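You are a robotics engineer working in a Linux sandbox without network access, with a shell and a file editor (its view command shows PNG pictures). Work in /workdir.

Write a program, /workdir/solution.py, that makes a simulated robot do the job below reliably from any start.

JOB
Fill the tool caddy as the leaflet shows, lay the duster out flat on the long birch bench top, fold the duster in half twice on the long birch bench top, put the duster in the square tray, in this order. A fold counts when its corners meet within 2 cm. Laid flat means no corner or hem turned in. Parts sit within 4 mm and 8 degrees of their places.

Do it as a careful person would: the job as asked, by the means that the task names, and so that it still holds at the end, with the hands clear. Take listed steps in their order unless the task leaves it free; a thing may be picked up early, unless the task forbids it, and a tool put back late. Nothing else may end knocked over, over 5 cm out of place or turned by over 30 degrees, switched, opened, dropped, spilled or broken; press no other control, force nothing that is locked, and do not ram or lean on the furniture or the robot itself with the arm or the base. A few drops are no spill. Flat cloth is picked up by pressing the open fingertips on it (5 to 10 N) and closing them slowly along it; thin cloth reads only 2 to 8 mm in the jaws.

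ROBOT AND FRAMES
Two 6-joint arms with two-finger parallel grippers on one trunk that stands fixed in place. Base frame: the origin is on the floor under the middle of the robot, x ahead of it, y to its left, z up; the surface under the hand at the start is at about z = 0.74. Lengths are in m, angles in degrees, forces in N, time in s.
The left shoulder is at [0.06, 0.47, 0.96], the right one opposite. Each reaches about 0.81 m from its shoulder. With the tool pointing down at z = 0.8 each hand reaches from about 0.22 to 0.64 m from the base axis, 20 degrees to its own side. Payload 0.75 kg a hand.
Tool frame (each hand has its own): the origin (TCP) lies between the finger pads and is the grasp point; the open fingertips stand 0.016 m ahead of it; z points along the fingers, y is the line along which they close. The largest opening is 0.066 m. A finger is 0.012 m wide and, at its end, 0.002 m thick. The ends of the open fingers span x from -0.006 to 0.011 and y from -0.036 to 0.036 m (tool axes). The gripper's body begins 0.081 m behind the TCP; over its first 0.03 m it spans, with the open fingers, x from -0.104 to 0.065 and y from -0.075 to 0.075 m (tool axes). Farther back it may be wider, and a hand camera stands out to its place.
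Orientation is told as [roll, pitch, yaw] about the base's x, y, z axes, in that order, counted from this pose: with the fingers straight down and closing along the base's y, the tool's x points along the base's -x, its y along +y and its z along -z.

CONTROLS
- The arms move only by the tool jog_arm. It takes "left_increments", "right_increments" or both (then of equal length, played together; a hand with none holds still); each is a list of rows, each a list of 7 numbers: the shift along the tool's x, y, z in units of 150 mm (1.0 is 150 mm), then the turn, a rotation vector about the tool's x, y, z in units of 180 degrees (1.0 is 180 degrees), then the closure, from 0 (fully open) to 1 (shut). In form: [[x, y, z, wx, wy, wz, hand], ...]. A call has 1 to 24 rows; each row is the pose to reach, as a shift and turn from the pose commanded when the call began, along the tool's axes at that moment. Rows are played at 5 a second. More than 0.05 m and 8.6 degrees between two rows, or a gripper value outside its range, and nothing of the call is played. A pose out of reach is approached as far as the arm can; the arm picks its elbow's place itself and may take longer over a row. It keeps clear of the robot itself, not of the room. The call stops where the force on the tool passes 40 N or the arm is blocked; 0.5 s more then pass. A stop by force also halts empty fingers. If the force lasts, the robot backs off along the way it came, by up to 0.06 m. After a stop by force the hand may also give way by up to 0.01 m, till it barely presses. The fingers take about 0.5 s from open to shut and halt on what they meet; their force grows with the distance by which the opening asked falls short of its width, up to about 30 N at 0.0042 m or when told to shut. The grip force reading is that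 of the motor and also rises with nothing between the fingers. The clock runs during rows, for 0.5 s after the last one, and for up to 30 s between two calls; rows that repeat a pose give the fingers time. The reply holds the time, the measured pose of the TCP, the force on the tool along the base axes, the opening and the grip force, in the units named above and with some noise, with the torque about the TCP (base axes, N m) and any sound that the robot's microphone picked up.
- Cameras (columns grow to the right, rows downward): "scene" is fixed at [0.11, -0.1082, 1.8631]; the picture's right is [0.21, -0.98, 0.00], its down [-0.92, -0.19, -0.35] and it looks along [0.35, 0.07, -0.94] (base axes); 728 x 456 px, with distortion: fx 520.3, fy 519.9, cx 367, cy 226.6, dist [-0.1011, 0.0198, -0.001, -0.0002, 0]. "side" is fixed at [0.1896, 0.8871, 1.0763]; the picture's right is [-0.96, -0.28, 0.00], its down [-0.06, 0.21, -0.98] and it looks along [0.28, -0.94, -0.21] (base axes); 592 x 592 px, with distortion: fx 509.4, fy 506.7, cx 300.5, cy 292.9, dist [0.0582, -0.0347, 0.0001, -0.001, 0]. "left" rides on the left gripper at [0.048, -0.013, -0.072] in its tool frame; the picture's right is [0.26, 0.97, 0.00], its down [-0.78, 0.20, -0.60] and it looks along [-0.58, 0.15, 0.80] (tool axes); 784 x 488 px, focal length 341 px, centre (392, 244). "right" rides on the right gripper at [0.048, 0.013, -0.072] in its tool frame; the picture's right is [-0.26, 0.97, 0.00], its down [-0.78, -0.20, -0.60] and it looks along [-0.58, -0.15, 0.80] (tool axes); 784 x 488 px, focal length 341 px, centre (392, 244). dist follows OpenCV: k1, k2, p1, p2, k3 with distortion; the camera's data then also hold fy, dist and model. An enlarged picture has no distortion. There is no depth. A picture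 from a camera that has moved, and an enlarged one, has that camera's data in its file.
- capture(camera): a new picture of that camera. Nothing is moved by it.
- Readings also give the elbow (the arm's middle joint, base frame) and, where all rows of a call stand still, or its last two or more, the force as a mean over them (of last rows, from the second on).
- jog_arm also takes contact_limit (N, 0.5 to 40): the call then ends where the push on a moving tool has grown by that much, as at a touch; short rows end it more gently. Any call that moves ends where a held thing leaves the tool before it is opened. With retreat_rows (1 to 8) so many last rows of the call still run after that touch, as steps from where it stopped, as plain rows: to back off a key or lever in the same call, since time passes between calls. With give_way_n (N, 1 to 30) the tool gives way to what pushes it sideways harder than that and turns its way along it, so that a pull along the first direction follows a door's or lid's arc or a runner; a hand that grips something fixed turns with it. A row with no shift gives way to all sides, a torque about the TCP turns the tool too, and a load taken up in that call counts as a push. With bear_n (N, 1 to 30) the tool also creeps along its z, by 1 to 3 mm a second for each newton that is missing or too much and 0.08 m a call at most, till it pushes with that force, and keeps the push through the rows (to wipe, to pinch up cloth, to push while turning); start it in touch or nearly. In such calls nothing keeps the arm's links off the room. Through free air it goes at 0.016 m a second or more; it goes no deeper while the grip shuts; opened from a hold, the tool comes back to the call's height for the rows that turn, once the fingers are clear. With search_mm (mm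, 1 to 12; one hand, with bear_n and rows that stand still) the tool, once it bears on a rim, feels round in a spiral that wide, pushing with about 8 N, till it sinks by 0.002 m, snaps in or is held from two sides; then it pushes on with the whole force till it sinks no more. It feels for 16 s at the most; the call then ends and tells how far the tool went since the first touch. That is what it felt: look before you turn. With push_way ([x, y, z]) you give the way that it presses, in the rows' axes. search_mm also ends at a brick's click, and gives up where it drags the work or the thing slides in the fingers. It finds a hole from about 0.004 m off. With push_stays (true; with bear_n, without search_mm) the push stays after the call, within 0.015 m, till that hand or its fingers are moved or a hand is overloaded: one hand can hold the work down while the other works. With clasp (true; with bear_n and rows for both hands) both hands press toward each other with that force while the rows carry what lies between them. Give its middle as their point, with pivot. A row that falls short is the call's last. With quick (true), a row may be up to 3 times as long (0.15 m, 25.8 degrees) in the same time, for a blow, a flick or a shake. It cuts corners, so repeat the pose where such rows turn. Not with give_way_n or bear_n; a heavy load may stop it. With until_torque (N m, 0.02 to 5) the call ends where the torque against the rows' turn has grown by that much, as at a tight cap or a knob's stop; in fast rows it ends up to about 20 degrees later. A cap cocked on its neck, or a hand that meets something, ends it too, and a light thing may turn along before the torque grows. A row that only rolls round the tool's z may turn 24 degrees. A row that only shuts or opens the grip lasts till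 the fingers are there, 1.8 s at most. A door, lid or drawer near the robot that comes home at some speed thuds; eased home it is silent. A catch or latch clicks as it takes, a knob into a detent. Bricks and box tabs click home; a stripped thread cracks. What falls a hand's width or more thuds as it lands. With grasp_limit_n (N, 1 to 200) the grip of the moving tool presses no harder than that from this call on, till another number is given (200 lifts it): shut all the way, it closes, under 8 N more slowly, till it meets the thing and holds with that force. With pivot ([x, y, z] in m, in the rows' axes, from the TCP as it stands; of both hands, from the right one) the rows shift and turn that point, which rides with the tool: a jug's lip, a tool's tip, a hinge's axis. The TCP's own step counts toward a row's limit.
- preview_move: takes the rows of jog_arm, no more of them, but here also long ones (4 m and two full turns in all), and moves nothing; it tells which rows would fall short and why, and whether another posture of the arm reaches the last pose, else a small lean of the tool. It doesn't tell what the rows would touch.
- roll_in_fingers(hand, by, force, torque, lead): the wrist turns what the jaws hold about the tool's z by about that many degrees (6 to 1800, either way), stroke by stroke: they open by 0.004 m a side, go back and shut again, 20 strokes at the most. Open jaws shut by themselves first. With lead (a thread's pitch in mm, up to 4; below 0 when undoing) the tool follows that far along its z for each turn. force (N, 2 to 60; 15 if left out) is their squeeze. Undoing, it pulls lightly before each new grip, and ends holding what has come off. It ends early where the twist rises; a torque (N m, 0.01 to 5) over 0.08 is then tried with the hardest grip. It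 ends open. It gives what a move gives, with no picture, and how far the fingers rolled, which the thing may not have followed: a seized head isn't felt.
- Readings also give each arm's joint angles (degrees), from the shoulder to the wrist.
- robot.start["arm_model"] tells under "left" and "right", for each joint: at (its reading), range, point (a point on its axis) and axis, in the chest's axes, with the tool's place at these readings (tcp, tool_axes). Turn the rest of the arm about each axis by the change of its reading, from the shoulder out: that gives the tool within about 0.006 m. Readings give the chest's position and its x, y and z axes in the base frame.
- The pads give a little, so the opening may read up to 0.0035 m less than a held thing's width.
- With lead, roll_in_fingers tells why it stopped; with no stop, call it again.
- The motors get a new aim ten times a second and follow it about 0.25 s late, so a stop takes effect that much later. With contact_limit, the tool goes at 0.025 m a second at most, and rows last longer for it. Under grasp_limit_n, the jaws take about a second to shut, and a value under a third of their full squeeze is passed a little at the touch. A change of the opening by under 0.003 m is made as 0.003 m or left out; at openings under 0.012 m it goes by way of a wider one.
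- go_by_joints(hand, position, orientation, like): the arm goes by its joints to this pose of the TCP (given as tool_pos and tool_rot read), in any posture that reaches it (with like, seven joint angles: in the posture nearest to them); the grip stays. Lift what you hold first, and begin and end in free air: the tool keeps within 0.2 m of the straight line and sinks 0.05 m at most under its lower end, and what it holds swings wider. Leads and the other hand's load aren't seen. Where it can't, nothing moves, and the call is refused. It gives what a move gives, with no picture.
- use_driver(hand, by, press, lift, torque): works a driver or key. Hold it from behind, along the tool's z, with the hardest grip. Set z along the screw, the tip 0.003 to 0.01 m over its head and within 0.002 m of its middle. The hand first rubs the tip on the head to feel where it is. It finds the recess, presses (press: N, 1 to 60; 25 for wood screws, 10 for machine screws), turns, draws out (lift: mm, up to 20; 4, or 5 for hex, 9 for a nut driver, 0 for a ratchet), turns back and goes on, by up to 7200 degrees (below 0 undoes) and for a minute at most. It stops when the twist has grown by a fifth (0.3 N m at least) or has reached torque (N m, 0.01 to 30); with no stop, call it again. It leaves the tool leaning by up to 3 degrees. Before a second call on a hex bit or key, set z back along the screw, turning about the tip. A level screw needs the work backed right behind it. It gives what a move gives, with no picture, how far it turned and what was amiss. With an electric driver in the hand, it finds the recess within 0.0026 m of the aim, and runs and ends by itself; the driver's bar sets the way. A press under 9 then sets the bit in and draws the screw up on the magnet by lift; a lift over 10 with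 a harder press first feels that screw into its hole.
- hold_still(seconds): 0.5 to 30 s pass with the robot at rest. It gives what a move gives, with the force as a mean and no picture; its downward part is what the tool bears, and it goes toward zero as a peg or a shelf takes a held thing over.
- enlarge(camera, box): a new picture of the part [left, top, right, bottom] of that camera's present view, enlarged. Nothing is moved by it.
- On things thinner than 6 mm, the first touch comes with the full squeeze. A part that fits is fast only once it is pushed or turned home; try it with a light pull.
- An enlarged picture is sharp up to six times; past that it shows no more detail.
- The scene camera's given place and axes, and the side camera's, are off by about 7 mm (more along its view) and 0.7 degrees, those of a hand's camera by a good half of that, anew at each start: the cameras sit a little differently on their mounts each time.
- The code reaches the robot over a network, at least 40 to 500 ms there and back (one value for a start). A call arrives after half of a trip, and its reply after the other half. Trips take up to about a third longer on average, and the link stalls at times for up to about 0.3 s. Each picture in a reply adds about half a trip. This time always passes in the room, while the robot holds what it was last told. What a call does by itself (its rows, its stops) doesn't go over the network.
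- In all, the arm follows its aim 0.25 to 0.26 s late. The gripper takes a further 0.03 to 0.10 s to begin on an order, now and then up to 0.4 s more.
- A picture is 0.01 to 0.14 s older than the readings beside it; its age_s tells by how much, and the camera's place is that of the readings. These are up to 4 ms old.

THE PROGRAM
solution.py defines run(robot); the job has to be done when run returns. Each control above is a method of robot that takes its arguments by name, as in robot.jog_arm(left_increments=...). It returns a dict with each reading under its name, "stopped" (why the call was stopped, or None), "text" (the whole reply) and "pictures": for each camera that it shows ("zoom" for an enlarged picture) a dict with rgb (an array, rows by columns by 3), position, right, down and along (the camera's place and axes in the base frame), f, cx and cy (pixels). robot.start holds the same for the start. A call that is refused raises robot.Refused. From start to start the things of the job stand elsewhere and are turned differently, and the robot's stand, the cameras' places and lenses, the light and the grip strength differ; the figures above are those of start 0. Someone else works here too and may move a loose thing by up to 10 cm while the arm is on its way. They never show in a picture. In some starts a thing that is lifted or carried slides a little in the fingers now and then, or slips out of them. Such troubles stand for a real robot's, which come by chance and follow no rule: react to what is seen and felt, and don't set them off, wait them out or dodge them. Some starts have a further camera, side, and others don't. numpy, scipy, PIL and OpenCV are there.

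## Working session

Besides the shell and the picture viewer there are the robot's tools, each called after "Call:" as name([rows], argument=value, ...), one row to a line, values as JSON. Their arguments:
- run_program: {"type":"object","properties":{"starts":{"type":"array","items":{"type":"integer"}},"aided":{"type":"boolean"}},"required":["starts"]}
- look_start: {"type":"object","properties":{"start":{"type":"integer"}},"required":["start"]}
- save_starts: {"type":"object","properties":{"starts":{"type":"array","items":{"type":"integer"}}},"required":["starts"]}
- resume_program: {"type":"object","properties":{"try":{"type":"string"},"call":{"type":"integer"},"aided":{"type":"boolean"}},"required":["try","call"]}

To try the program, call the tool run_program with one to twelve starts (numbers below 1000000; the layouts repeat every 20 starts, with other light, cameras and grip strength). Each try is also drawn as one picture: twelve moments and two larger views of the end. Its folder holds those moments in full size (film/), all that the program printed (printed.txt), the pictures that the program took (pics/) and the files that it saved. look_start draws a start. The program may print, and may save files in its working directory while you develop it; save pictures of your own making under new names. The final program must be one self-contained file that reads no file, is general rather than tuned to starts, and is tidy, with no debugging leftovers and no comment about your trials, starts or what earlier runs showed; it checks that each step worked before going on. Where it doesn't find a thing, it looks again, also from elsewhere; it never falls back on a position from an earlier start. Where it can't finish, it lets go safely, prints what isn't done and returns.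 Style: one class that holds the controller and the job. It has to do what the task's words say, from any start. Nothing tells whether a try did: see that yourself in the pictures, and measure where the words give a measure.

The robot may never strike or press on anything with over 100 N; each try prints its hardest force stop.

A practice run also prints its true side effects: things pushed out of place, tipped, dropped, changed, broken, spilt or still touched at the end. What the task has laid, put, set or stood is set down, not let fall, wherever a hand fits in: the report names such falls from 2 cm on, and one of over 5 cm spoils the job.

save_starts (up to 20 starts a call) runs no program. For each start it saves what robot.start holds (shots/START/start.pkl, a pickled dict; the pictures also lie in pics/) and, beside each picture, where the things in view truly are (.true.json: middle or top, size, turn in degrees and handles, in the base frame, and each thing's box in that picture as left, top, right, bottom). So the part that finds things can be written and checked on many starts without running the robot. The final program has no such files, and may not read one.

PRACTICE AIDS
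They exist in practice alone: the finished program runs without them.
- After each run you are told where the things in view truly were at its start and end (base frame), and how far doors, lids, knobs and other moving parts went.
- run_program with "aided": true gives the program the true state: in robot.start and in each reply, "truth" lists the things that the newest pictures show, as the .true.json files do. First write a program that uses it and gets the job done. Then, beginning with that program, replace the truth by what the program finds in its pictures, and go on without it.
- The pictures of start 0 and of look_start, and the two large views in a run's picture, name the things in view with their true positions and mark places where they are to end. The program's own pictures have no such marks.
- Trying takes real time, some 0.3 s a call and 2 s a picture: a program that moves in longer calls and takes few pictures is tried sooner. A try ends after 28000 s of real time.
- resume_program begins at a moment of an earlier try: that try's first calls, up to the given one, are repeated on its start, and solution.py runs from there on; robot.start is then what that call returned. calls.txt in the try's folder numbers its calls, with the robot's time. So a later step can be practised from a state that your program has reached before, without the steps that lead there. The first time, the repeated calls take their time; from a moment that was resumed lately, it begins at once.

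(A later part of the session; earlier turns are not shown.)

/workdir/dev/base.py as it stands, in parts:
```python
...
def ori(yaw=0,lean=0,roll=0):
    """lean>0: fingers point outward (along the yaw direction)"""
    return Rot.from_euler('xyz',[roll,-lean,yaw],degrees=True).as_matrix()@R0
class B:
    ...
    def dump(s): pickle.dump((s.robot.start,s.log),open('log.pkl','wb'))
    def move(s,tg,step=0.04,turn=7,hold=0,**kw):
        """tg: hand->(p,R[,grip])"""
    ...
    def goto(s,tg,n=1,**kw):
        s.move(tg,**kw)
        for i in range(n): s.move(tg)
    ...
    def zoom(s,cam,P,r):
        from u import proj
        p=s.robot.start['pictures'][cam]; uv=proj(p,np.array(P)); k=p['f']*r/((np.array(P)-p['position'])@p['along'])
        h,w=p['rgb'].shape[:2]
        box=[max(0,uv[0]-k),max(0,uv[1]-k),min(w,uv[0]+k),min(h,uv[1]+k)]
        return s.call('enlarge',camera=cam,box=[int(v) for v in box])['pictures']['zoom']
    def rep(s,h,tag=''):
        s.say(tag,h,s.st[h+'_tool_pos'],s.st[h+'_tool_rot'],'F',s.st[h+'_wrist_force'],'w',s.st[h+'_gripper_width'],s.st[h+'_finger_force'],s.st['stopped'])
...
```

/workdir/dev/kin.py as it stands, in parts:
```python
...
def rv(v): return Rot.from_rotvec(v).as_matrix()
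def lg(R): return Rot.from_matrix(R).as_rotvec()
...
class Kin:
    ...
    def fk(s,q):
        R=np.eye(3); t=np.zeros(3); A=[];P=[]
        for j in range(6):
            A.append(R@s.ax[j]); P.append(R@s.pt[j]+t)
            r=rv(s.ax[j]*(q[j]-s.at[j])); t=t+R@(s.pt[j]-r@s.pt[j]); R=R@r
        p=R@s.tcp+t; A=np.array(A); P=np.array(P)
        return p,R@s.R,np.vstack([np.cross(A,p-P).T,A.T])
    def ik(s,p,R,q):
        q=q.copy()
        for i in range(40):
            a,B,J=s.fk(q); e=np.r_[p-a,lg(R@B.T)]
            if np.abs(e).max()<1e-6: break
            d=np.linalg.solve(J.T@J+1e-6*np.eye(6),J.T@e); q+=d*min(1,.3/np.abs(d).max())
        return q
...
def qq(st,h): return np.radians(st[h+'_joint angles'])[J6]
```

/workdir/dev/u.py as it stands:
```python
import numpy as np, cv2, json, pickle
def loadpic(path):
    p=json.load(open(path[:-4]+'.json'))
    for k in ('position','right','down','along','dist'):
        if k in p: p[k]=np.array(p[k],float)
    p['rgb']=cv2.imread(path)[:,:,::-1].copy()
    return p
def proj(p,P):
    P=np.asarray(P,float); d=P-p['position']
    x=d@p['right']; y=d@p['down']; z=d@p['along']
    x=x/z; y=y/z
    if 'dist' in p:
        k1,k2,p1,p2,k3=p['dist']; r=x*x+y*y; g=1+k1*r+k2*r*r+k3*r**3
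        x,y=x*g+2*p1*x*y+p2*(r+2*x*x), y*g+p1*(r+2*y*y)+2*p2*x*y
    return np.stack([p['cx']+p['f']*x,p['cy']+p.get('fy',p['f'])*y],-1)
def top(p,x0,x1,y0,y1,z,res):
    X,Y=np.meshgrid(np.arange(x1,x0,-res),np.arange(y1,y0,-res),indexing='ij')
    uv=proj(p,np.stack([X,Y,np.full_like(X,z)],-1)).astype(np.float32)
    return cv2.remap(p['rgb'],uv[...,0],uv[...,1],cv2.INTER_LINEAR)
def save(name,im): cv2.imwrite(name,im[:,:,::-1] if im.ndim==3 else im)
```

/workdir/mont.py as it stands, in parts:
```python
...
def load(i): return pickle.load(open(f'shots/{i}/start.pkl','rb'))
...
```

View /workdir/v/a.png

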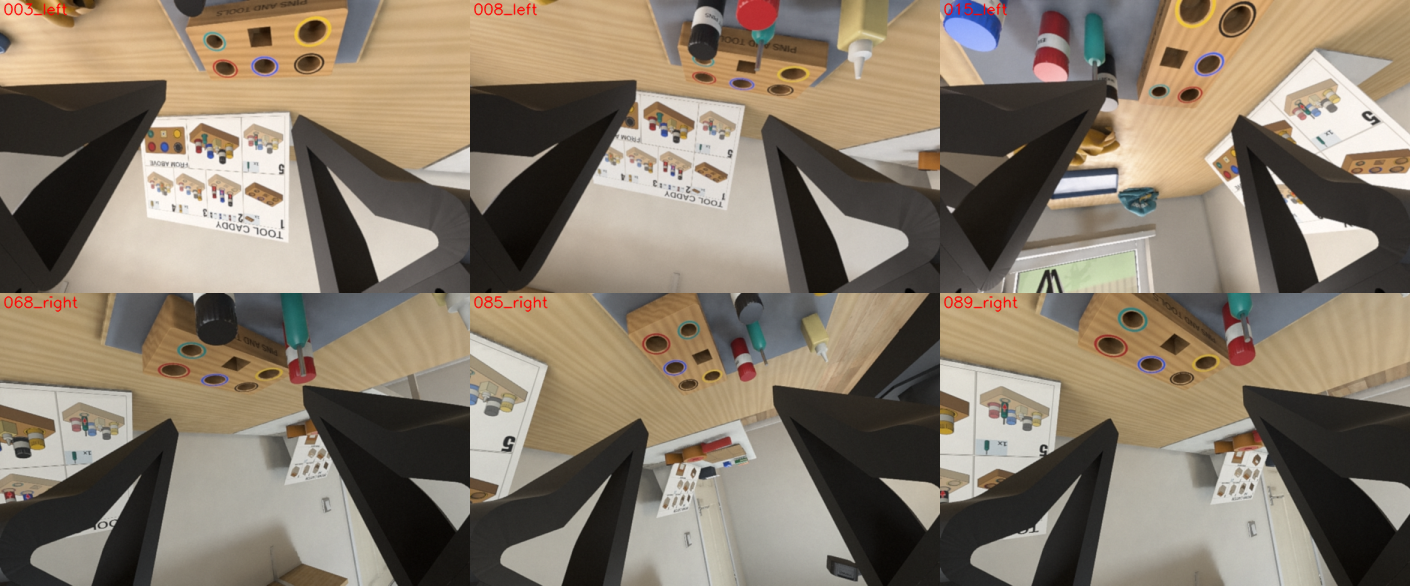

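```bash
cd /workdir; cat > dev/pnp.py <<'E'
import numpy as np, cv2
from kin import rv,lg
from scipy.optimize import least_squares
RINGS=dict(black=(.023,.056,.01685,(-.27,.46)),blue=(.023,0,.01685,(-.96,1.13)),red=(.023,-.056,.01685,(.9,.46)),
           yellow=(-.023,.056,.01685,(-.07,-.77)),teal=(-.023,-.056,.01285,(-1.04,.31)))
N=36
ang=np.arange(N)*2*np.pi/N
RAD=np.tile(np.c_[np.cos(ang),np.sin(ang),0*ang],(5,1))
PTS=np.concatenate([[x,y,0]+r*RAD[:N] for x,y,r,_ in RINGS.values()])
COL=np.repeat([c for *_,c in RINGS.values()],N,0)
def chroma(rgb,s=.7):
    l=np.log(cv2.GaussianBlur(rgb.astype(np.float32),(0,0),s)+10)
    return np.dstack([l[...,0]-l[...,1],l[...,2]-l[...,1]])
def samp(im,uv):
    sh=uv.shape[:-1]; m=uv.reshape(-1,sh[-1],2).astype(np.float32)
    o=cv2.remap(im,m[...,0],m[...,1],cv2.INTER_LINEAR,borderValue=(np.nan,)*4)
    return o.reshape(*sh,-1)
def pr(p,c,A,P):
    d=(P-c)@A
    return d[...,:2]/d[...,2:]*p['f']+[p['cx'],p['cy']]
def axes(p): 
    u,_,v=np.linalg.svd(np.c_[p['right'],p['down'],p['along']]); return u@v
def fit(p,org,piv,c=None,A=None):
    ch=chroma(p['rgb']); P=PTS+org
    if c is None: c=p['position']; A=axes(p)
    ch2=chroma(p['rgb'],1.5)
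    best=(-1,)
    e=COL/(COL**2).sum(1)[:,None]
    sh=np.stack(np.meshgrid(np.arange(-60,61,3),np.arange(-60,61,3)),-1).reshape(-1,1,2)
    for w in np.radians([-6,-3,0,3,6]):
      for dz in (-.008,0,.008):
        A1=A@rv([0,0,w]); c1=c+dz*A[:,2]
        a=samp(ch2,pr(p,c1,A1,P)[None]+sh); b=samp(ch2,pr(p,c1,A1,P+.005*RAD)[None]+sh)
        t=((a-b)*e).sum(-1); off=np.linalg.norm(a-b-t[...,None]*COL,axis=-1)
        s=np.nansum(np.clip(t-off,0,.5),1); k=s.argmax()
        if s[k]>best[0]: best=(s[k],c1,A1,pr(p,c1,A1,P)+sh[k,0])
    _,c1,A1,uv=best
    def pose(x): return c+x[:3],rv(x[3:])@A
    x=least_squares(lambda x:np.r_[(pr(p,*pose(x),P)-uv).ravel(),x[:3]*1000],np.zeros(6)).x
    for span in (.005,.004,.003,.003):
        r=np.linspace(-span,span,25)
        Q=P[:,None]+r[None,:,None]*RAD[:,None]
        uv=pr(p,*pose(x),Q); a=samp(ch,uv); b=samp(ch,pr(p,*pose(x),P[:,None]+(span+np.linspace(0,.001,3))[None,:,None]*RAD[:,None])).mean(1,keepdims=True)
        t=((a-b)*e[:,None]).sum(-1); pk=t.max(1); w=np.clip(t-.5*pk[:,None],0,None)
        off=np.linalg.norm((a-b)[np.arange(len(P)),np.nan_to_num(t).argmax(1)]-pk[:,None]*COL,axis=-1)
        ok=(pk>.3)&(off<.35*pk+.05)&(w[:,0]==0)&(w[:,-1]==0)&(np.linalg.norm(b[:,0]-[.3,-.42],axis=1)<.3)
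        if ok.sum()<20: return None
        m=((w[...,None]*uv).sum(1)/w.sum(1)[:,None])[ok]
        tg=pr(p,*pose(x),P+.001*np.cross([0,0,1],RAD))-pr(p,*pose(x),P); n=np.c_[-tg[:,1],tg[:,0]][ok]; n/=np.linalg.norm(n,axis=1)[:,None]
        f=lambda x:np.r_[((pr(p,*pose(x),P[ok])-m)*n).sum(1),x[:3]*10]
        s=least_squares(f,x,loss='soft_l1',f_scale=.3); x=s.x
    cov=np.linalg.inv(s.jac.T@s.jac)
    return pose(x),ok.sum(),np.median(np.abs(s.fun)),np.sqrt(np.diag(cov))*.3,pr(p,*pose(x),P),ok
E
cat > an2.py <<'E'
import sys; sys.path.insert(0,'/workdir/dev')
from kin import *; from u import *; import pnp,glob,time,warnings; warnings.simplefilter('ignore')
np.set_printoptions(precision=1,suppress=True,linewidth=200)
data={}
for run in ('005_start4','005_start7','005_start13'):
    st,log=pickle.load(open(f'runs/{run}/log.pkl','rb'))
    org=np.array([t for t in st['truth'] if t['name']=='tool caddy'][0]['centre']); org[2]=.783
    for h in ('left','right'):
        fs=sorted(glob.glob(f'runs/{run}/pics/*_{h}.png'))[1:]
        rs=[log[i-1][2] for i,l in enumerate(log) if l[0]=='capture' and l[1]['camera']==h]
        out=[]
        for f,r in zip(fs,rs):
            p=loadpic(f); tp,tR=pose(r,h); res=pnp.fit(p,org,tp)
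            if res is None: print(f,'none'); continue
            (c,A),n,med,sd,uv,ok=res; A0=pnp.axes(p); E=A@A0.T
            dt=c+E@(tp-p['position'])-tp
            if run=='005_start7': print(f[-13:],n,round(med,2),'sd',sd[:3]*1000,'rot',np.degrees(lg(E)),'tool',np.degrees(tR.T@lg(E)),'dtcp',dt*1000,tR.T@dt*1000,np.degrees(qq(r,h)).round())
            out.append(dict(q=qq(r,h),p=tp,R=tR,c0=p['position'],A0=A0,c=c,A=A,n=n,med=med,sd=sd,r=r))
        data[run,h]=(st,out)
pickle.dump(data,open('pnp.pkl','wb'))
E
time python3 an2.py
```

```text
/003_left.png 97 0.12 sd [0.5 0.8 0.6] rot [ 0.7 -3.9 -4.7] tool [ 0.6 -3.1  5.2] dtcp [-4.9 -6.1 11.1] [ -3.4  -8.  -10.5] [ 32.   0. 119.  -5.  31.  15.]
/006_left.png 96 0.1 sd [0.6 0.7 0.8] rot [-0.7 -2.2 -5.4] tool [ 2.2 -3.5  4.1] dtcp [ -4.7 -10.9   9.6] [ -0.7  -8.4 -12.8] [ 51.  23.  83. -27.  72.  52.]
/008_left.png 43 0.16 sd [0.8 1.2 1.4] rot [ 0.4 -0.  -6.6] tool [4.5 0.  4.9] dtcp [-17.2 -13.9   5.6] [  7.2 -15.3 -15.3] [ 54.   5. 130. -72.  34. 107.]
/010_left.png 106 0.08 sd [2.2 2.1 0.5] rot [ 0.2 -4.3 -2.8] tool [ 1.4 -3.3  3.7] dtcp [-0.4  0.9  4.8] [ 0.3 -0.1 -4.8] [23. 25. 64. 11. 85. 47.]
/013_left.png 104 0.1 sd [0.3 0.5 0.3] rot [-0.1 -2.4 -5.8] tool [ 1.4 -3.4  5. ] dtcp [ -7.1 -12.3  10.2] [ -4.7 -11.5 -12.3] [ 41.  14. 108. -29.  40.  33.]
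/015_left.png 67 0.09 sd [0.7 0.3 0.5] rot [ 3.1 -4.1 -2.9] tool [-2.5  1.6  5.1] dtcp [-2.6  1.4  6.3] [-1.4 -0.9 -6.7] [ 13.   8. 114.  33.  40. -91.]
/017_left.png 140 0.08 sd [0.4 0.4 0.2] rot [ 0.7 -3.9 -4. ] tool [-2.8 -1.6  4.6] dtcp [-0.  -4.3  6.8] [-4.8 -2.2 -6.1] [ 25.  27.  84.   5.  60. -34.]
runs/005_start7/pics/020_left.png none
/022_left.png 70 0.07 sd [0.6 0.9 0.7] rot [ 1.1 -4.3 -5.2] tool [ 2.3 -3.   5.8] dtcp [-10.   -7.8  11.2] [ -1.  -11.9 -11.9] [ 27.   5. 125.  -5.   6.  19.]
/024_left.png 75 0.15 sd [1.2 1.5 1.5] rot [ 0.7 -4.3 -4.5] tool [-0.3 -3.5  5.1] dtcp [-3.3 -4.4 10.2] [-3.8 -5.3 -9.5] [ 32.  -7. 119.  -4.  42.   6.]
/027_left.png 88 0.15 sd [0.7 0.4 0.5] rot [ 2.1 -4.1 -3.3] tool [-2.8 -0.2  5. ] dtcp [-1.1 -0.3  7.5] [-3.1 -0.6 -6.9] [ 18.   8. 108.  22.  44. -59.]
/029_left.png 111 0.1 sd [0.8 0.8 0.7] rot [ 0.9 -3.4 -4. ] tool [-3.1  0.6  4.3] dtcp [ 0.4 -5.2  7.2] [-5.6  1.6 -6.7] [ 25.  20.  84.   1.  68. -69.]
/032_left.png 108 0.08 sd [0.9 1.2 0.6] rot [ 0.6 -4.6 -3.9] tool [ 2.8 -2.6  4.7] dtcp [-4.1 -3.4  8.8] [ 4.  -3.3 -8.9] [31. 10. 94.  0. 56. 67.]
/034_left.png 147 0.07 sd [0.8 0.7 0.2] rot [-0.  -4.1 -3.1] tool [-0.6 -3.8  3.3] dtcp [-0.4 -2.1  3.4] [ 0.7 -2.4 -3.1] [26. 47. 41.  7. 96. 22.]
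/036_left.png 144 0.07 sd [0.7 0.4 0.1] rot [-1.8 -8.1 -2.8] tool [-3.4 -7.   4. ] dtcp [13.6 -7.5 23.9] [-11.   -5.1 -25.8] [ 22.  65.  15.  12. 112.  -7.]
/039_left.png 136 0.06 sd [0.3 0.4 0.2] rot [ 2.4  0.6 -4.7] tool [-1.3  1.1  5. ] dtcp [-22.6   8.4 -20.2] [26.8 -1.8 16.3] [32. 30. 77. -6. 65. 13.]
/041_left.png 67 0.14 sd [0.8 1.1 1. ] rot [-0.3 -1.9 -6. ] tool [ 2.6 -3.4  4.7] dtcp [-10.2 -13.2   9. ] [ -1.1 -12.7 -13.9] [ 54.   6. 112. -39.  51.  57.]
/043_left.png 86 0.09 sd [1.  1.3 0.5] rot [-0.3 -2.2 -5. ] tool [-2.6 -2.6  4.1] dtcp [ -1.4 -10.6   8.6] [ -8.5  -1.3 -10.7] [ 43.  21.  84. -21.  73. -23.]
/046_left.png 119 0.07 sd [0.7 0.5 0.4] rot [-0.2 -3.6 -4. ] tool [ 2.2 -3.5  3.5] dtcp [-2.  -4.9  6.4] [ 3.4 -2.9 -7. ] [34. 46. 44. -7. 92. 60.]
/048_left.png 75 0.14 sd [0.4 0.7 0.6] rot [-0.  -0.8 -6.5] tool [ 3.8 -1.9  5. ] dtcp [-13.9 -14.8   7.5] [  1.4 -16.  -14.5] [ 49.   9. 121. -58.  34.  77.]
/051_left.png 78 0.15 sd [0.9 0.8 0.8] rot [ 0.7 -3.4 -4.8] tool [-2.2 -2.1  5. ] dtcp [-2.7 -8.2 10.7] [ -9.3  -2.1 -10. ] [ 33.   4. 113. -10.  41. -30.]
/053_left.png 97 0.11 sd [0.9 1.3 0.6] rot [ 0.2 -2.7 -4.8] tool [-3.2 -0.8  4.4] dtcp [-1.4 -9.4  9.1] [-8.4  2.2 -9.9] [ 36.  17.  90. -16.  64. -54.]
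/055_left.png 122 0.08 sd [0.6 0.6 0.3] rot [ 0.1 -3.5 -4.1] tool [-3.  -1.7  4.1] dtcp [ 0.6 -5.6  5.8] [-5.3 -1.9 -5.8] [ 30.  33.  70.  -1.  75. -31.]
/058_left.png 108 0.07 sd [1.3 1.2 0.7] rot [-0.2 -3.9 -3.7] tool [ 1.2 -3.7  3.7] dtcp [-1.  -3.8  6.9] [ 1.2 -3.5 -7. ] [33. 30. 61. -3. 86. 45.]
062_right.png 79 0.07 sd [0.4 0.3 0.5] rot [-3.8 -5.4  5.1] tool [ 0.7 -0.7 -8.3] dtcp [-6.3  7.7 -2.4] [1.6 9.6 3. ] [ 62.  44.  66. -20.  26.  33.]
064_right.png 93 0.09 sd [0.3 0.3 0.4] rot [-3.9 -5.4  4.6] tool [ 1.3 -1.  -8. ] dtcp [-5.1  7.3 -1.2] [-0.9  8.7  1.9] [ 64.  52.  50. -25.  36.  30.]
066_right.png 87 0.05 sd [0.4 0.3 0.6] rot [-3.6 -5.2  5. ] tool [ 1.6  0.6 -7.9] dtcp [-3.9  5.1 -4.2] [0.  6.  4.7] [ 57.  45.  56.   2.  39. -11.]
068_right.png 93 0.05 sd [0.4 0.3 0.4] rot [-3.3 -5.3  4. ] tool [ 0.9  3.  -6.7] dtcp [ -3.8   4.  -11. ] [ 5.2  4.  10.4] [ 43.  62.  27.  35.  60. -54.]
071_right.png 79 0.07 sd [0.4 0.4 0.7] rot [-3.4 -5.2  5.6] tool [ 0.1  1.2 -8.3] dtcp [-6.6  5.8 -6.9] [0.9 8.7 6.9] [ 52.  38.  73.  25.  28. -47.]
073_right.png 95 0.05 sd [0.3 0.2 0.4] rot [-3.8 -5.3  5.1] tool [ 0.4  1.4 -8.1] dtcp [-5.7  5.9 -6.4] [0.3 8.1 6.6] [ 52.  48.  57.  19.  31. -42.]
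075_right.png 100 0.05 sd [0.2 0.2 0.3] rot [-3.6 -5.3  4.8] tool [ 0.9  1.8 -7.7] dtcp [-4.6  4.6 -6.9] [1.1 6.4 6.9] [ 52.  55.  43.  18.  42. -42.]
077_right.png 80 0.07 sd [0.5 0.4 0.8] rot [-3.3 -5.2  5.2] tool [ 1.2  1.1 -7.9] dtcp [-5.1  4.8 -6.5] [2.9 6.2 6.7] [ 52.  40.  63.  19.  38. -23.]
080_right.png 72 0.06 sd [0.7 0.5 0.8] rot [-2.9 -5.2  4.6] tool [ 0.5  3.  -6.9] dtcp [ -6.1   4.  -13.1] [ 8.6  4.  11.6] [ 36.  51.  48.  48.  58. -60.]
082_right.png 66 0.08 sd [0.5 0.5 0.9] rot [-3.2 -5.4  5.6] tool [-0.   1.  -8.4] dtcp [-8.   6.4 -7.7] [ 3.2 10.   7.3] [ 52.  37.  78.  33.  22. -45.]
084_right.png 99 0.06 sd [0.3 0.4 0.5] rot [-3.8 -5.5  4.6] tool [ 1.4 -0.8 -7.9] dtcp [-4.9  6.3 -2.9] [2.8 7.3 3.4] [ 61.  47.  51. -10.  39.  31.]
087_right.png 47 0.08 sd [0.5 0.6 1.1] rot [-3.8 -5.3  5.5] tool [-0.  -0.9 -8.5] dtcp [-8.5  8.5 -0.5] [-3.1 11.6  0.6] [ 64.  40.  79. -53.  18.  46.]
089_right.png 84 0.06 sd [0.6 0.6 0.8] rot [-3.5 -5.3  4.4] tool [ 2.4  0.2 -7.4] dtcp [-2.8  4.5 -5.2] [2.2 3.9 5.9] [55. 42. 49.  8. 51.  4.]
091_right.png 101 0.06 sd [0.3 0.2 0.4] rot [-3.5 -5.4  4.5] tool [ 2.1  0.9 -7.6] dtcp [-4.8  4.6 -7.4] [5.  4.5 7.3] [52. 55. 40. 18. 46. -5.]
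094_right.png 86 0.07 sd [0.4 0.4 0.6] rot [-3.6 -5.3  5.1] tool [ 1.4  0.2 -8.1] dtcp [-5.2  5.7 -4. ] [1.4 7.4 4.4] [59. 42. 62. -1. 34.  4.]
096_right.png 89 0.07 sd [0.4 0.4 0.6] rot [-3.9 -5.1  4.7] tool [ 1.7 -0.1 -7.8] dtcp [-3.2  5.8 -1.2] [-3.   5.7  2.2] [ 63.  42.  58. -16.  41.   3.]
098_right.png 98 0.06 sd [0.3 0.2 0.4] rot [-3.3 -5.3  4.1] tool [ 1.9  2.1 -6.9] dtcp [-3.5  3.6 -9.2] [4.7 3.3 8.8] [ 47.  61.  28.  26.  57. -31.]
101_right.png 86 0.04 sd [0.5 0.4 0.8] rot [-3.6 -4.8  4.6] tool [ 1.7  1.9 -7.1] dtcp [-1.4  3.1 -4.6] [-0.5  2.7  5. ] [ 54.  46.  45.   6.  56. -36.]
103_right.png 96 0.05 sd [0.4 0.5 0.6] rot [-3.8 -5.3  4.1] tool [ 1.9 -1.4 -7.4] dtcp [-3.4  5.6 -1.5] [1.1 6.2 2.2] [ 65.  49.  43. -16.  50.  37.]
106_right.png 89 0.06 sd [0.4 0.3 0.4] rot [-3.3 -5.2  4.2] tool [ 0.7  3.  -6.8] dtcp [ -3.8   3.8 -10.7] [ 4.5  4.5 10.1] [ 43.  61.  29.  33.  60. -58.]
108_right.png 79 0.08 sd [0.4 0.3 0.5] rot [-3.8 -5.4  5.1] tool [ 0.7 -0.6 -8.3] dtcp [-6.9  7.7 -2. ] [-0.3 10.3  2.3] [ 63.  47.  63. -24.  25.  26.]
110_right.png 83 0.1 sd [0.4 0.6 0.6] rot [-3.8 -5.1  3.8] tool [ 2.  -2.  -6.8] dtcp [-3.2  5.1  1.4] [-2.2  5.7 -1. ] [ 72.  55.  34. -31.  59.  37.]
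113_right.png 77 0.07 sd [0.5 0.5 0.7] rot [-3.4 -5.1  5.5] tool [ 0.1  1.6 -8.1] dtcp [-5.9  5.2 -7.3] [1.  7.9 7.2] [ 49.  39.  71.  28.  32. -55.]
115_right.png 92 0.06 sd [0.5 0.3 0.7] rot [-3.4 -5.2  4.7] tool [ 1.5  1.8 -7.4] dtcp [-3.3  4.2 -7.3] [2.3 4.4 7.5] [ 50.  45.  50.  20.  50. -32.]
runs/005_start13/pics/008_left.png none
runs/005_start13/pics/021_left.png none
runs/005_start13/pics/113_right.png none
real	1m5.648s
user	1m5.672s
sys	0m4.175s
```

```bash
cd /workdir; cat > an3.py <<'E'
import sys; sys.path.insert(0,'/workdir/dev')
from kin import *; from u import *
from scipy.optimize import least_squares
np.set_printoptions(precision=2,suppress=True,linewidth=200)
data=pickle.load(open('pnp.pkl','rb'))
def grav(K,q):
    p,R,J=K.fk(q); A=J[3:].T
    # joint points
    P=[]; Rr=np.eye(3); t=np.zeros(3)
    for j in range(6):
        P.append(Rr@K.pt[j]+t); r=rv(K.ax[j]*(q[j]-K.at[j])); t=t+Rr@(K.pt[j]-r@K.pt[j]); Rr=Rr@r
    P=np.array(P)
    ms=[(1,.8,P[1]*.3+P[2]*.7),(2,.35,(P[2]+P[3])/2),(3,.45,(P[3]+P[4])/2),(4,.1,P[5]),(5,.75,p+R@[-.012,0,-.11])]
    return np.array([sum(A[j]@np.cross(c-P[j],[0,0,-9.8*m]) for k,m,c in ms if k>=j) for j in range(6)])
for (run,h),(st,out) in data.items():
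    K=Kin(st,h); out=[o for o in out if o['n']>55]
    for o in out:
        o['q']=K.ik(o['p'],o['R'],o['q']); o['g']=grav(K,o['q'])
    def res(x,use):
        r=[]
        for o in out:
            dq=x[:6]+use[0]*x[12:18]*o['g']+use[1]*x[18:24]*np.tanh(o['g']/.05)+use[2]*x[24:30]*(o['q']-K.at)
            p,R,_=K.fk(o['q']+dq)
            c=p+R@(o['R'].T@(o['c0']-o['p'])+x[6:9]); A=R@rv(x[9:12])@o['R'].T@o['A0']
            E=o['A']@A.T
            r.append(np.r_[(o['c']+E@(p-c)-p)*1000,np.degrees(lg(E))*4])
        return np.array(r)
    print(run,h,len(out))
    for use in ((0,0,0),(1,0,0),(1,1,0),(1,0,1)):
        pri=np.r_[[.1]*6,[.004]*3,[.008]*3,[.03]*6,[.02]*6,[.03]*6]
        s=least_squares(lambda x:np.r_[res(x,use).ravel(),x/pri*.5],np.zeros(30),loss='soft_l1',f_scale=.7); x=s.x; r=res(x,use)
        print('  ',use,'med',np.median(np.abs(r),0),'off',np.degrees(x[:6]),'cam',x[6:9]*1000,np.degrees(x[9:12]),'k',np.degrees(x[13:18]) if use[0] else '',np.degrees(x[19:24]) if use[1] else '',x[24:30]*100 if use[2] else '')
print(np.array([o['g'] for o in out[:4]]))
E
time python3 an3.py
```

```text
005_start4 left 23
   (0, 0, 0) med [0.42 0.57 0.65 0.13 0.31 0.18] off [ 0.63  0.56 -0.85 -2.73  1.34 -0.57] cam [-1.87  1.43  1.58] [-0.11  0.35  0.03] k   
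   (1, 0, 0) med [0.31 0.47 0.19 0.31 0.2  0.13] off [ 0.64  0.8   0.01 -2.71  1.35 -0.55] cam [-1.88  1.47  1.75] [-0.11  0.36  0.02] k [-0.03 -0.23 -0.16  0.08  1.03]  
   (1, 1, 0) med [0.31 0.51 0.23 0.35 0.17 0.11] off [ 0.64  0.75 -0.11 -2.71  1.37 -0.55] cam [-1.83  1.44  1.76] [-0.1   0.38  0.02] k [-0.03 -0.2  -0.29  0.29  0.  ] [ 0.03 -0.    0.03 -0.09  0.12] 
   (1, 0, 1) med [0.22 0.41 0.16 0.23 0.1  0.24] off [ 0.88  2.3  -1.92 -2.77  1.27 -0.53] cam [-1.65  1.56 -0.46] [-0.08  0.31  0.  ] k [-0.24  0.25  0.41 -0.01  2.04]  [-1.15  1.94  0.28  0.48  0.36 -0.08]
005_start4 right 24
   (0, 0, 0) med [0.38 0.66 0.68 0.61 0.3  0.23] off [-1.04  0.82 -1.29  1.03  3.3  -2.96] cam [-0.58 -2.08 -0.85] [-0.41 -0.23  0.08] k   
   (1, 0, 0) med [0.26 0.51 0.35 0.7  0.27 0.14] off [-1.04  1.15  0.62  1.05  3.27 -3.  ] cam [ 0.09 -2.06 -0.78] [-0.39 -0.06  0.08] k [-0.03 -0.5  -0.45  0.18  0.36]  
   (1, 1, 0) med [0.24 0.54 0.36 0.74 0.27 0.17] off [-1.04  1.09  0.7   1.05  3.36 -3.  ] cam [ 0.09 -2.07 -0.76] [-0.39 -0.06  0.08] k [-0.03 -0.53 -0.57  0.28 -0.  ] [ 0.04  0.03  0.04 -0.11  0.06] 
   (1, 0, 1) med [0.22 0.49 0.33 0.57 0.3  0.15] off [-1.05  0.7  -0.22  1.04  3.93 -3.11] cam [-0.06 -2.12  1.41] [-0.39 -0.22  0.07] k [-0.   -0.33 -0.21  0.58  0.84]  [ 0.68  0.8   1.07 -0.23  1.01 -0.22]
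005_start7 left 22
   (0, 0, 0) med [0.72 1.21 1.27 0.6  0.61 0.31] off [ 1.4  -1.35  1.79 -2.1  -3.49 -2.11] cam [ 0.34  1.41 -5.13] [ 0.25 -0.05  0.01] k   
   (1, 0, 0) med [0.71 1.15 0.5  0.96 0.59 0.37] off [ 1.43 -2.21  0.93 -2.2  -3.51 -2.07] cam [ 0.12  1.58 -4.72] [ 0.27 -0.13  0.02] k [ 0.11  0.24  1.21  0.29 -3.63]  
   (1, 1, 0) med [0.44 1.38 0.5  0.9  0.59 0.4 ] off [ 1.42 -2.2   1.41 -2.15 -4.22 -2.13] cam [ 0.01  1.89 -4.59] [ 0.2  -0.14  0.01] k [ 0.12  0.11  1.3  -0.27  0.01] [-0.09  0.06 -0.03  0.92 -0.34] 
   (1, 0, 1) med [0.47 0.92 0.59 0.65 0.43 0.32] off [ 1.36 -9.99  7.87 -2.12 -2.85 -2.11] cam [-0.6   2.01  2.51] [0.24 0.03 0.01] k [ 1.47 -1.52 -0.38  1.05 -2.41]  [  3.33 -13.27  -0.18  -1.64  -0.14   0.02]
005_start7 right 23
   (0, 0, 0) med [0.34 0.24 0.28 0.28 0.22 0.18] off [ 1.25  0.67 -0.69 -3.93  0.18 -3.85] cam [0.2  0.06 1.27] [-0.02  0.09 -0.05] k   
   (1, 0, 0) med [0.28 0.2  0.22 0.33 0.19 0.15] off [ 1.26  0.52  1.13 -3.95 -0.08 -3.84] cam [0.36 0.09 1.34] [-0.04  0.08 -0.04] k [ 0.02 -0.43 -0.01  0.63 -0.37]  
   (1, 1, 0) med [0.29 0.2  0.22 0.35 0.16 0.18] off [ 1.26  0.5   1.09 -3.95 -0.07 -3.84] cam [0.35 0.09 1.34] [-0.04  0.08 -0.04] k [ 0.02 -0.43 -0.02  0.63 -0.01] [ 0.02  0.04  0.   -0.01 -0.05] 
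   (1, 0, 1) med [0.18 0.14 0.21 0.24 0.14 0.13] off [ 1.29 -1.06  1.33 -3.92  0.42 -3.91] cam [ 0.65 -0.08  3.65] [ 0.01 -0.03 -0.04] k [ 0.14 -0.45  0.06  0.57 -0.1 ]  [ 0.79 -0.11  0.54 -0.19  0.42 -0.1 ]
005_start13 left 22
   (0, 0, 0) med [0.58 0.54 0.73 0.32 0.36 0.1 ] off [ 0.1  -0.78  1.1   0.79 -1.98 -0.49] cam [ 5.51 -0.19 -6.31] [-0.64 -0.09  0.02] k   
   (1, 0, 0) med [0.46 0.46 0.25 0.6  0.41 0.13] off [ 0.12 -1.31  1.16  0.76 -1.93 -0.48] cam [ 5.52 -0.18 -6.02] [-0.63 -0.08  0.02] k [ 0.06 -0.01  0.25 -0.19 -0.33]  
   (1, 1, 0) med [0.46 0.45 0.25 0.6  0.4  0.14] off [ 0.11 -1.25  1.11  0.76 -1.93 -0.48] cam [ 5.51 -0.18 -6.03] [-0.63 -0.08  0.02] k [ 0.06 -0.01  0.24 -0.2  -0.01] [-0.05  0.04  0.    0.   -0.04] 
   (1, 0, 1) med [0.28 0.32 0.26 0.43 0.36 0.22] off [ 0.06 -1.86  3.64  0.81 -1.84 -0.5 ] cam [ 4.8  -0.01 -2.08] [-0.66 -0.04  0.03] k [ 0.07 -0.6  -0.3   0.31 -1.28]  [ 2.12 -0.39 -0.75 -0.62 -0.68  0.06]
005_start13 right 21
   (0, 0, 0) med [0.34 0.35 0.86 0.3  0.27 0.09] off [-0.56  0.27 -0.91  1.58  1.02 -2.07] cam [ 4.38  0.71 -2.76] [-0.13 -0.26  0.01] k   
   (1, 0, 0) med [0.21 0.32 0.75 0.44 0.3  0.11] off [-0.55  0.38  0.98  1.63  1.04 -2.1 ] cam [ 4.19  0.55 -2.61] [-0.09 -0.33  0.02] k [-0.01 -0.43  0.28  0.05 -0.27]  
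   (1, 1, 0) med [0.21 0.31 0.75 0.45 0.31 0.09] off [-0.55  0.37  0.94  1.62  1.07 -2.1 ] cam [ 4.18  0.55 -2.62] [-0.09 -0.33  0.02] k [-0.01 -0.43  0.26  0.06 -0.01] [ 0.01  0.04  0.01 -0.03 -0.04] 
   (1, 0, 1) med [0.22 0.24 0.49 0.3  0.29 0.16] off [-0.54  1.21  1.67  1.59  1.13 -1.95] cam [ 3.78  0.45 -1.72] [-0.12 -0.39  0.02] k [-0.13 -0.52  0.7   0.49 -1.16]  [0.44 1.02 0.25 0.58 0.8  0.23]
[[ 0.   10.    4.38  0.03  0.46  0.03]
 [ 0.    9.59  4.24  0.17  0.47 -0.01]
 [ 0.    8.99  4.3  -0.07  0.55 -0.01]
 [ 0.   10.    4.27 -0.44  0.24 -0.  ]]
real	0m48.879s
user	0m48.653s
sys	0m0.072s
```

```bash
cd /workdir
cat > solution.py <<'E'
import sys; sys.path.insert(0,'/workdir/dev')
from base import *
def run(robot):
    b=B(robot); h='left'
    cam=robot.start['pictures']['side']; d=cam['along']; a=np.degrees(np.arctan2(d[1],d[0]))
    p=cam['position']+np.r_[d[:2],0]*.65; p[2]=1.0
    b.move({'right':(np.array([.3,-.45,1.05]),ori())})
    for yaw,g in ((a+90,0),(a+90,.6),(a,0),(a,.6)):
        b.goto({h:(p,ori(yaw),g)}); b.rep(h); b.zoom('side',p+[0,0,.09],.14)
    b.dump()
E
```

```text
(no output)
```

Call:
run_program(starts=[0])

```text
start 0: the program ran to its end; ended at 13 s after 13 calls; force stops 0; side effects: none; picture: runs/006_start0/film.png
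truly, at the start (base frame, m): parts tube middle [0.394, 0.044, 0.783], turned 16.0 degrees; parts tube middle [0.456, 0.061, 0.783], turned 40.0 degrees; parts tube middle [0.456, 0.205, 0.783], turned 17.0 degrees; parts tube middle [0.387, 0.169, 0.783], turned -112.0 degrees; gear oil dropper middle [0.342, 0.16, 0.789], turned -168.0 degrees; round pin punch middle [0.43, 0.13, 0.791], turned -90.0 degrees; duster middle [0.494, -0.188, 0.756], its own corners [[0.578, -0.139, 0.741], [0.59, -0.223, 0.748], [0.405, -0.196, 0.741], [0.432, -0.128, 0.741]], 27% lying open; long birch bench top top [0.67, -0.16, 0.74], turned -90.0 degrees; square tray top [0.413, -0.469, 0.744], turned -93.0 degrees; tool caddy middle [0.535, 0.13, 0.766], turned -90.0 degrees; caddy board middle [0.45, 0.13, 0.744], turned -90.0 degrees
truly, at the end (base frame, m): parts tube middle [0.394, 0.044, 0.783], turned 16.0 degrees; parts tube middle [0.456, 0.061, 0.783], turned 40.0 degrees; parts tube middle [0.456, 0.205, 0.783], turned 17.0 degrees; parts tube middle [0.387, 0.169, 0.783], turned -112.0 degrees; gear oil dropper middle [0.342, 0.16, 0.789], turned -168.0 degrees; round pin punch middle [0.43, 0.13, 0.791], turned -90.0 degrees; duster middle [0.494, -0.188, 0.756], its own corners [[0.578, -0.139, 0.741], [0.59, -0.223, 0.748], [0.405, -0.196, 0.741], [0.432, -0.128, 0.741]], 27% lying open; long birch bench top top [0.67, -0.16, 0.74], turned -90.0 degrees; square tray top [0.413, -0.469, 0.744], turned -93.0 degrees; caddy board middle [0.45, 0.13, 0.744], turned -90.0 degrees; tool caddy middle [0.535, 0.13, 0.766], turned -90.0 degrees; square tray middle [0.413, -0.469, 0.752], turned -93.0 degrees
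```

```bash
cd /workdir; cat runs/006_start0/out.txt; python3 - <<'E'
import sys; sys.path.insert(0,'/workdir/dev')
from u import *; from kin import *; import glob
st,log=pickle.load(open('runs/006_start0/log.pkl','rb'))
fs=sorted(glob.glob('runs/006_start0/pics/*zoom.png')); rs=[log[i-1][2] for i,l in enumerate(log) if l[0]=='enlarge']
ims=[]
for k in (1,3):
    p=loadpic(fs[k]); t,R=pose(rs[k],'left'); ax=R[:,0] if k<2 else R[:,1]
    U,V=np.meshgrid(np.arange(-.14,.1,.0004),np.arange(-.22,.03,.0004))
    uv=proj(p,t+U[...,None]*ax+V[...,None]*R[:,2]).astype(np.float32)
    im=cv2.remap(p['rgb'],uv[...,0],uv[...,1],1); im=(255*(im/255.)**.6).astype(np.uint8)
    for g in range(0,625,50): cv2.line(im,(g,0),(g,625),(255,0,0) if g==350 else (0,160,255),1); cv2.line(im,(0,g),(625,g),(255,0,0) if g==550 else (0,160,255),1)
    ims.append(im)
save('v/a.png',np.hstack(ims))
E
```

```text
[3 5s 2r]  left [0.3705, 0.2787, 0.9994] [0.0, 0.1, 16.9] F [7.9, -3.7, 1.4] w 0.066 0.0 None
[6 6s 5r]  left [0.3684, 0.2773, 0.9995] [-0.1, 0.1, 16.2] F [4.3, -3.8, 0.8] w 0.026 0.1 None
[9 11s 7r]  left [0.3684, 0.2782, 1.0009] [0.0, 0.0, -73.7] F [-4.4, 1.2, -2.7] w 0.0656 0.1 None
[12 12s 9r]  left [0.3708, 0.2795, 1.0016] [0.0, -0.4, -73.5] F [-6.4, 3.4, -2.3] w 0.0264 0.0 None
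```

View /workdir/v/a.png

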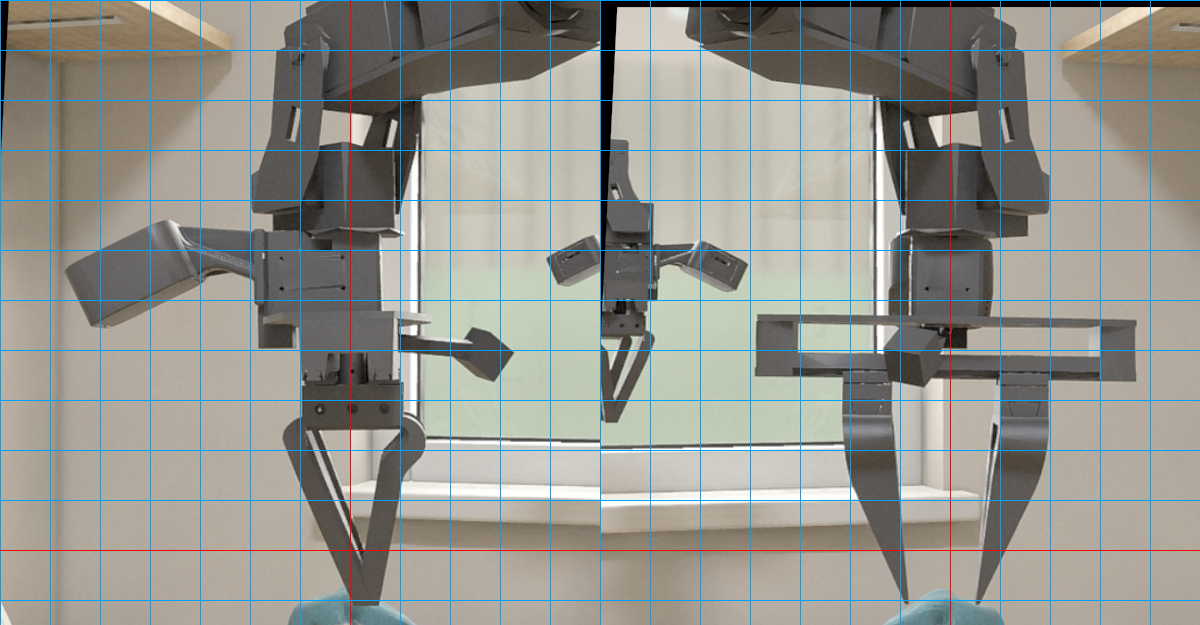

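```bash
cd /workdir
cat > an1.py <<'E'
import sys; sys.path.insert(0,'/workdir/dev')
from kin import *; import pickle
np.set_printoptions(precision=2,suppress=True,linewidth=200)
for run,h in (('003_start0','right'),('003_start5','right'),('003_start7','right'),('003_start8','right')):
    st,log=pickle.load(open(f'runs/{run}/log.pkl','rb'))
    K=Kin(st,h)
    pc,Rc=pose(st,h); prev=st; res=[]
    for name,kw,r in log:
        if name!='jog_arm': continue
        if h+'_increments' in kw:
            row=np.array(kw[h+'_increments'][-1])
            pc=pc+Rc@row[:3]*.15; Rc=Rc@rv(row[3:6]*np.pi)
            p,R=pose(r,h); q=qq(r,h); a,B,J=K.fk(q)
            q1=K.ik(p,R,q); qc=K.ik(pc,Rc,q); q0=K.ik(*pose(prev,h),qq(prev,h))
            res.append(np.r_[np.degrees(qc-q1),r[h+'_wrist_force'],r[h+'_moment'],np.degrees(q1-q0)])
        prev=r
    res=np.array(res)[-42:]
    F=res[:,6:9]; M=res[:,9:12]
    for L in (0,.1,.2):
        Jv=J[:3]+np.cross(J[3:].T,-L*R[:,2]).T
        tau=F@Jv+M@J[3:]
        print(run,L,[round(float(np.corrcoef(res[:,j],tau[:,j])[0,1]),2) for j in range(6)],np.ptp(tau,axis=0),np.array([np.polyfit(tau[:,j],res[:,j],1)[0] for j in range(6)]))
    print('   ptp e',np.ptp(res[:,:6],axis=0))
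print(res[:,[0,1,2,3,4,5,12,13,14,15,16,17]][:30])
E
python3 an1.py
```

```text
003_start0 0 [-0.76, 0.03, -0.92, -0.24, 0.45, -0.83] [1.14 2.64 6.72 0.62 4.05 0.22] [-0.74  0.02 -0.19 -0.05  0.06 -2.41]
003_start0 0.1 [-0.76, -0.75, -0.93, -0.23, 0.42, -0.83] [1.15 2.28 4.59 0.34 1.92 0.22] [-0.74 -0.51 -0.27 -0.08  0.11 -2.41]
003_start0 0.2 [-0.76, -0.97, -0.93, -0.09, -0.66, -0.83] [1.15 3.51 2.62 0.14 0.27 0.22] [-0.74 -0.41 -0.46 -0.1  -1.08 -2.41]
   ptp e [0.9  1.46 1.45 0.13 0.62 0.71]
003_start5 0 [-0.66, -0.12, -0.82, 0.27, -0.13, -0.88] [1.33 2.67 6.05 0.71 3.66 0.22] [-0.53 -0.07 -0.17  0.1  -0.02 -2.78]
003_start5 0.1 [-0.66, -0.79, -0.86, 0.25, -0.17, -0.88] [1.33 2.64 4.13 0.4  1.75 0.22] [-0.53 -0.46 -0.26  0.17 -0.05 -2.78]
003_start5 0.2 [-0.66, -0.96, -0.91, 0.02, -0.46, -0.88] [1.32 3.93 2.36 0.12 0.25 0.22] [-0.53 -0.37 -0.46  0.04 -0.8  -2.77]
   ptp e [0.76 1.43 1.24 0.41 0.65 0.73]
003_start7 0 [-0.49, 0.42, -0.84, -0.73, 0.59, -0.86] [1.04 2.76 6.48 0.52 3.95 0.26] [-0.4   0.28 -0.28 -0.47  0.09 -2.48]
003_start7 0.1 [-0.49, -0.39, -0.86, -0.76, 0.56, -0.86] [1.04 2.45 4.45 0.29 1.86 0.26] [-0.41 -0.32 -0.41 -0.86  0.18 -2.46]
003_start7 0.2 [-0.5, -0.8, -0.89, -0.67, -0.71, -0.85] [1.04 3.84 2.52 0.11 0.27 0.26] [-0.41 -0.41 -0.71 -2.3  -1.41 -2.45]
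   ptp e [0.77 1.81 2.69 0.35 0.76 0.93]
003_start8 0 [-0.49, 0.07, -0.9, -0.03, 0.11, -0.95] [1.04 2.66 6.25 0.65 3.71 0.25] [-0.44  0.04 -0.18 -0.01  0.01 -2.87]
003_start8 0.1 [-0.49, -0.7, -0.92, 0.01, 0.06, -0.95] [1.04 2.16 4.36 0.4  1.82 0.25] [-0.44 -0.43 -0.26  0.    0.01 -2.86]
003_start8 0.2 [-0.49, -0.94, -0.94, 0.13, -0.62, -0.95] [1.04 3.92 2.66 0.16 0.31 0.25] [-0.44 -0.37 -0.45  0.12 -0.81 -2.86]
   ptp e [0.86 1.46 1.3  0.16 0.66 0.82]
[[ 0.06 -0.27 -0.19 -0.84  0.26  0.4  -0.05 -0.01  0.01  0.1  -0.04 -0.09]
 [ 0.11 -0.38 -0.05 -0.79  0.32  0.43  0.01 -0.05  0.1  -0.04 -0.14  0.02]
 [ 0.19 -0.59 -0.01 -0.78  0.27  0.52 -0.03  0.05  0.21 -0.01 -0.04 -0.03]
 [ 0.25 -0.71  0.16 -0.78  0.23  0.58 -0.   -0.03  0.07 -0.   -0.04 -0.  ]
 [ 0.3  -0.78  0.14 -0.83  0.23  0.65  0.   -0.09  0.27  0.04 -0.09 -0.02]
 [ 0.35 -0.67 -0.1  -0.83  0.35  0.69  0.01 -0.27  0.48  0.   -0.21  0.01]
 [ 0.29 -0.46 -0.43 -0.83  0.47  0.73  0.   -0.05  0.08 -0.   -0.03 -0.1 ]
 [ 0.2  -0.25 -0.73 -0.78  0.65  0.62  0.03 -0.06  0.06 -0.04 -0.1   0.05]
 [ 0.17 -0.09 -0.93 -0.83  0.6   0.61 -0.02  0.   -0.04  0.04  0.13 -0.04]
 [ 0.09  0.03 -0.97 -0.77  0.39  0.51  0.02  0.04 -0.21 -0.06  0.3   0.04]
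 [ 0.07  0.15 -0.97 -0.82  0.4   0.51 -0.03  0.03 -0.24  0.06  0.08 -0.05]
 [-0.01  0.38 -1.1  -0.74  0.48  0.39  0.03 -0.07 -0.12 -0.09  0.01  0.06]
 [-0.06  0.53 -1.08 -0.79  0.44  0.37 -0.01  0.   -0.26  0.06  0.12 -0.03]
 [-0.06  0.68 -1.04 -0.85  0.38  0.38 -0.05  0.01 -0.29  0.06  0.15 -0.07]
 [ 0.06  0.68 -0.96 -0.85  0.3   0.5  -0.    0.06 -0.18 -0.    0.12 -0.  ]
 [ 0.13  0.56 -0.93 -0.75  0.36  0.54  0.05  0.2  -0.14 -0.1  -0.02  0.09]
 [ 0.26  0.51 -0.72 -0.85  0.25  0.7  -0.    0.12 -0.31  0.1   0.15 -0.05]
 [ 0.38  0.53 -0.83 -0.85  0.32  0.82  0.01  0.05 -0.01 -0.   -0.04  0.01]
 [ 0.51  0.57 -0.89 -0.85  0.35  0.95 -0.01  0.03 -0.05  0.    0.02 -0.01]
 [ 0.59  0.6  -1.03 -0.85  0.47  1.03  0.04  0.04  0.04 -0.   -0.08  0.04]
 [ 0.45  0.49 -0.85 -0.85  0.39  0.89  0.01  0.04 -0.08 -0.    0.04  0.01]
 [ 0.32  0.4  -0.69 -0.85  0.32  0.77  0.01  0.02 -0.04 -0.    0.03  0.01]
 [ 0.2   0.31 -0.55 -0.85  0.27  0.64  0.01  0.02 -0.04 -0.    0.01  0.01]
 [ 0.05  0.27 -0.49 -0.8   0.34  0.47  0.03 -0.03  0.05 -0.04 -0.11  0.04]
 [-0.11  0.21 -0.37 -0.8   0.28  0.32  0.03 -0.01 -0.01 -0.    0.02  0.03]
 [-0.22  0.15 -0.28 -0.8   0.25  0.21 -0.01 -0.01  0.01  0.   -0.   -0.01]
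 [-0.27  0.03 -0.17 -0.8   0.25  0.25 -0.07  0.04 -0.    0.   -0.04 -0.17]
 [-0.2  -0.03 -0.07 -0.86  0.34  0.35 -0.2  -0.01  0.01  0.06 -0.13 -0.22]
 [-0.18  0.03  0.02 -0.86  0.19  0.37 -0.02  0.02 -0.    0.   -0.01 -0.02]
 [-0.22  0.16  0.03 -0.78  0.24  0.3   0.03 -0.06  0.09 -0.09 -0.22  0.07]]
```

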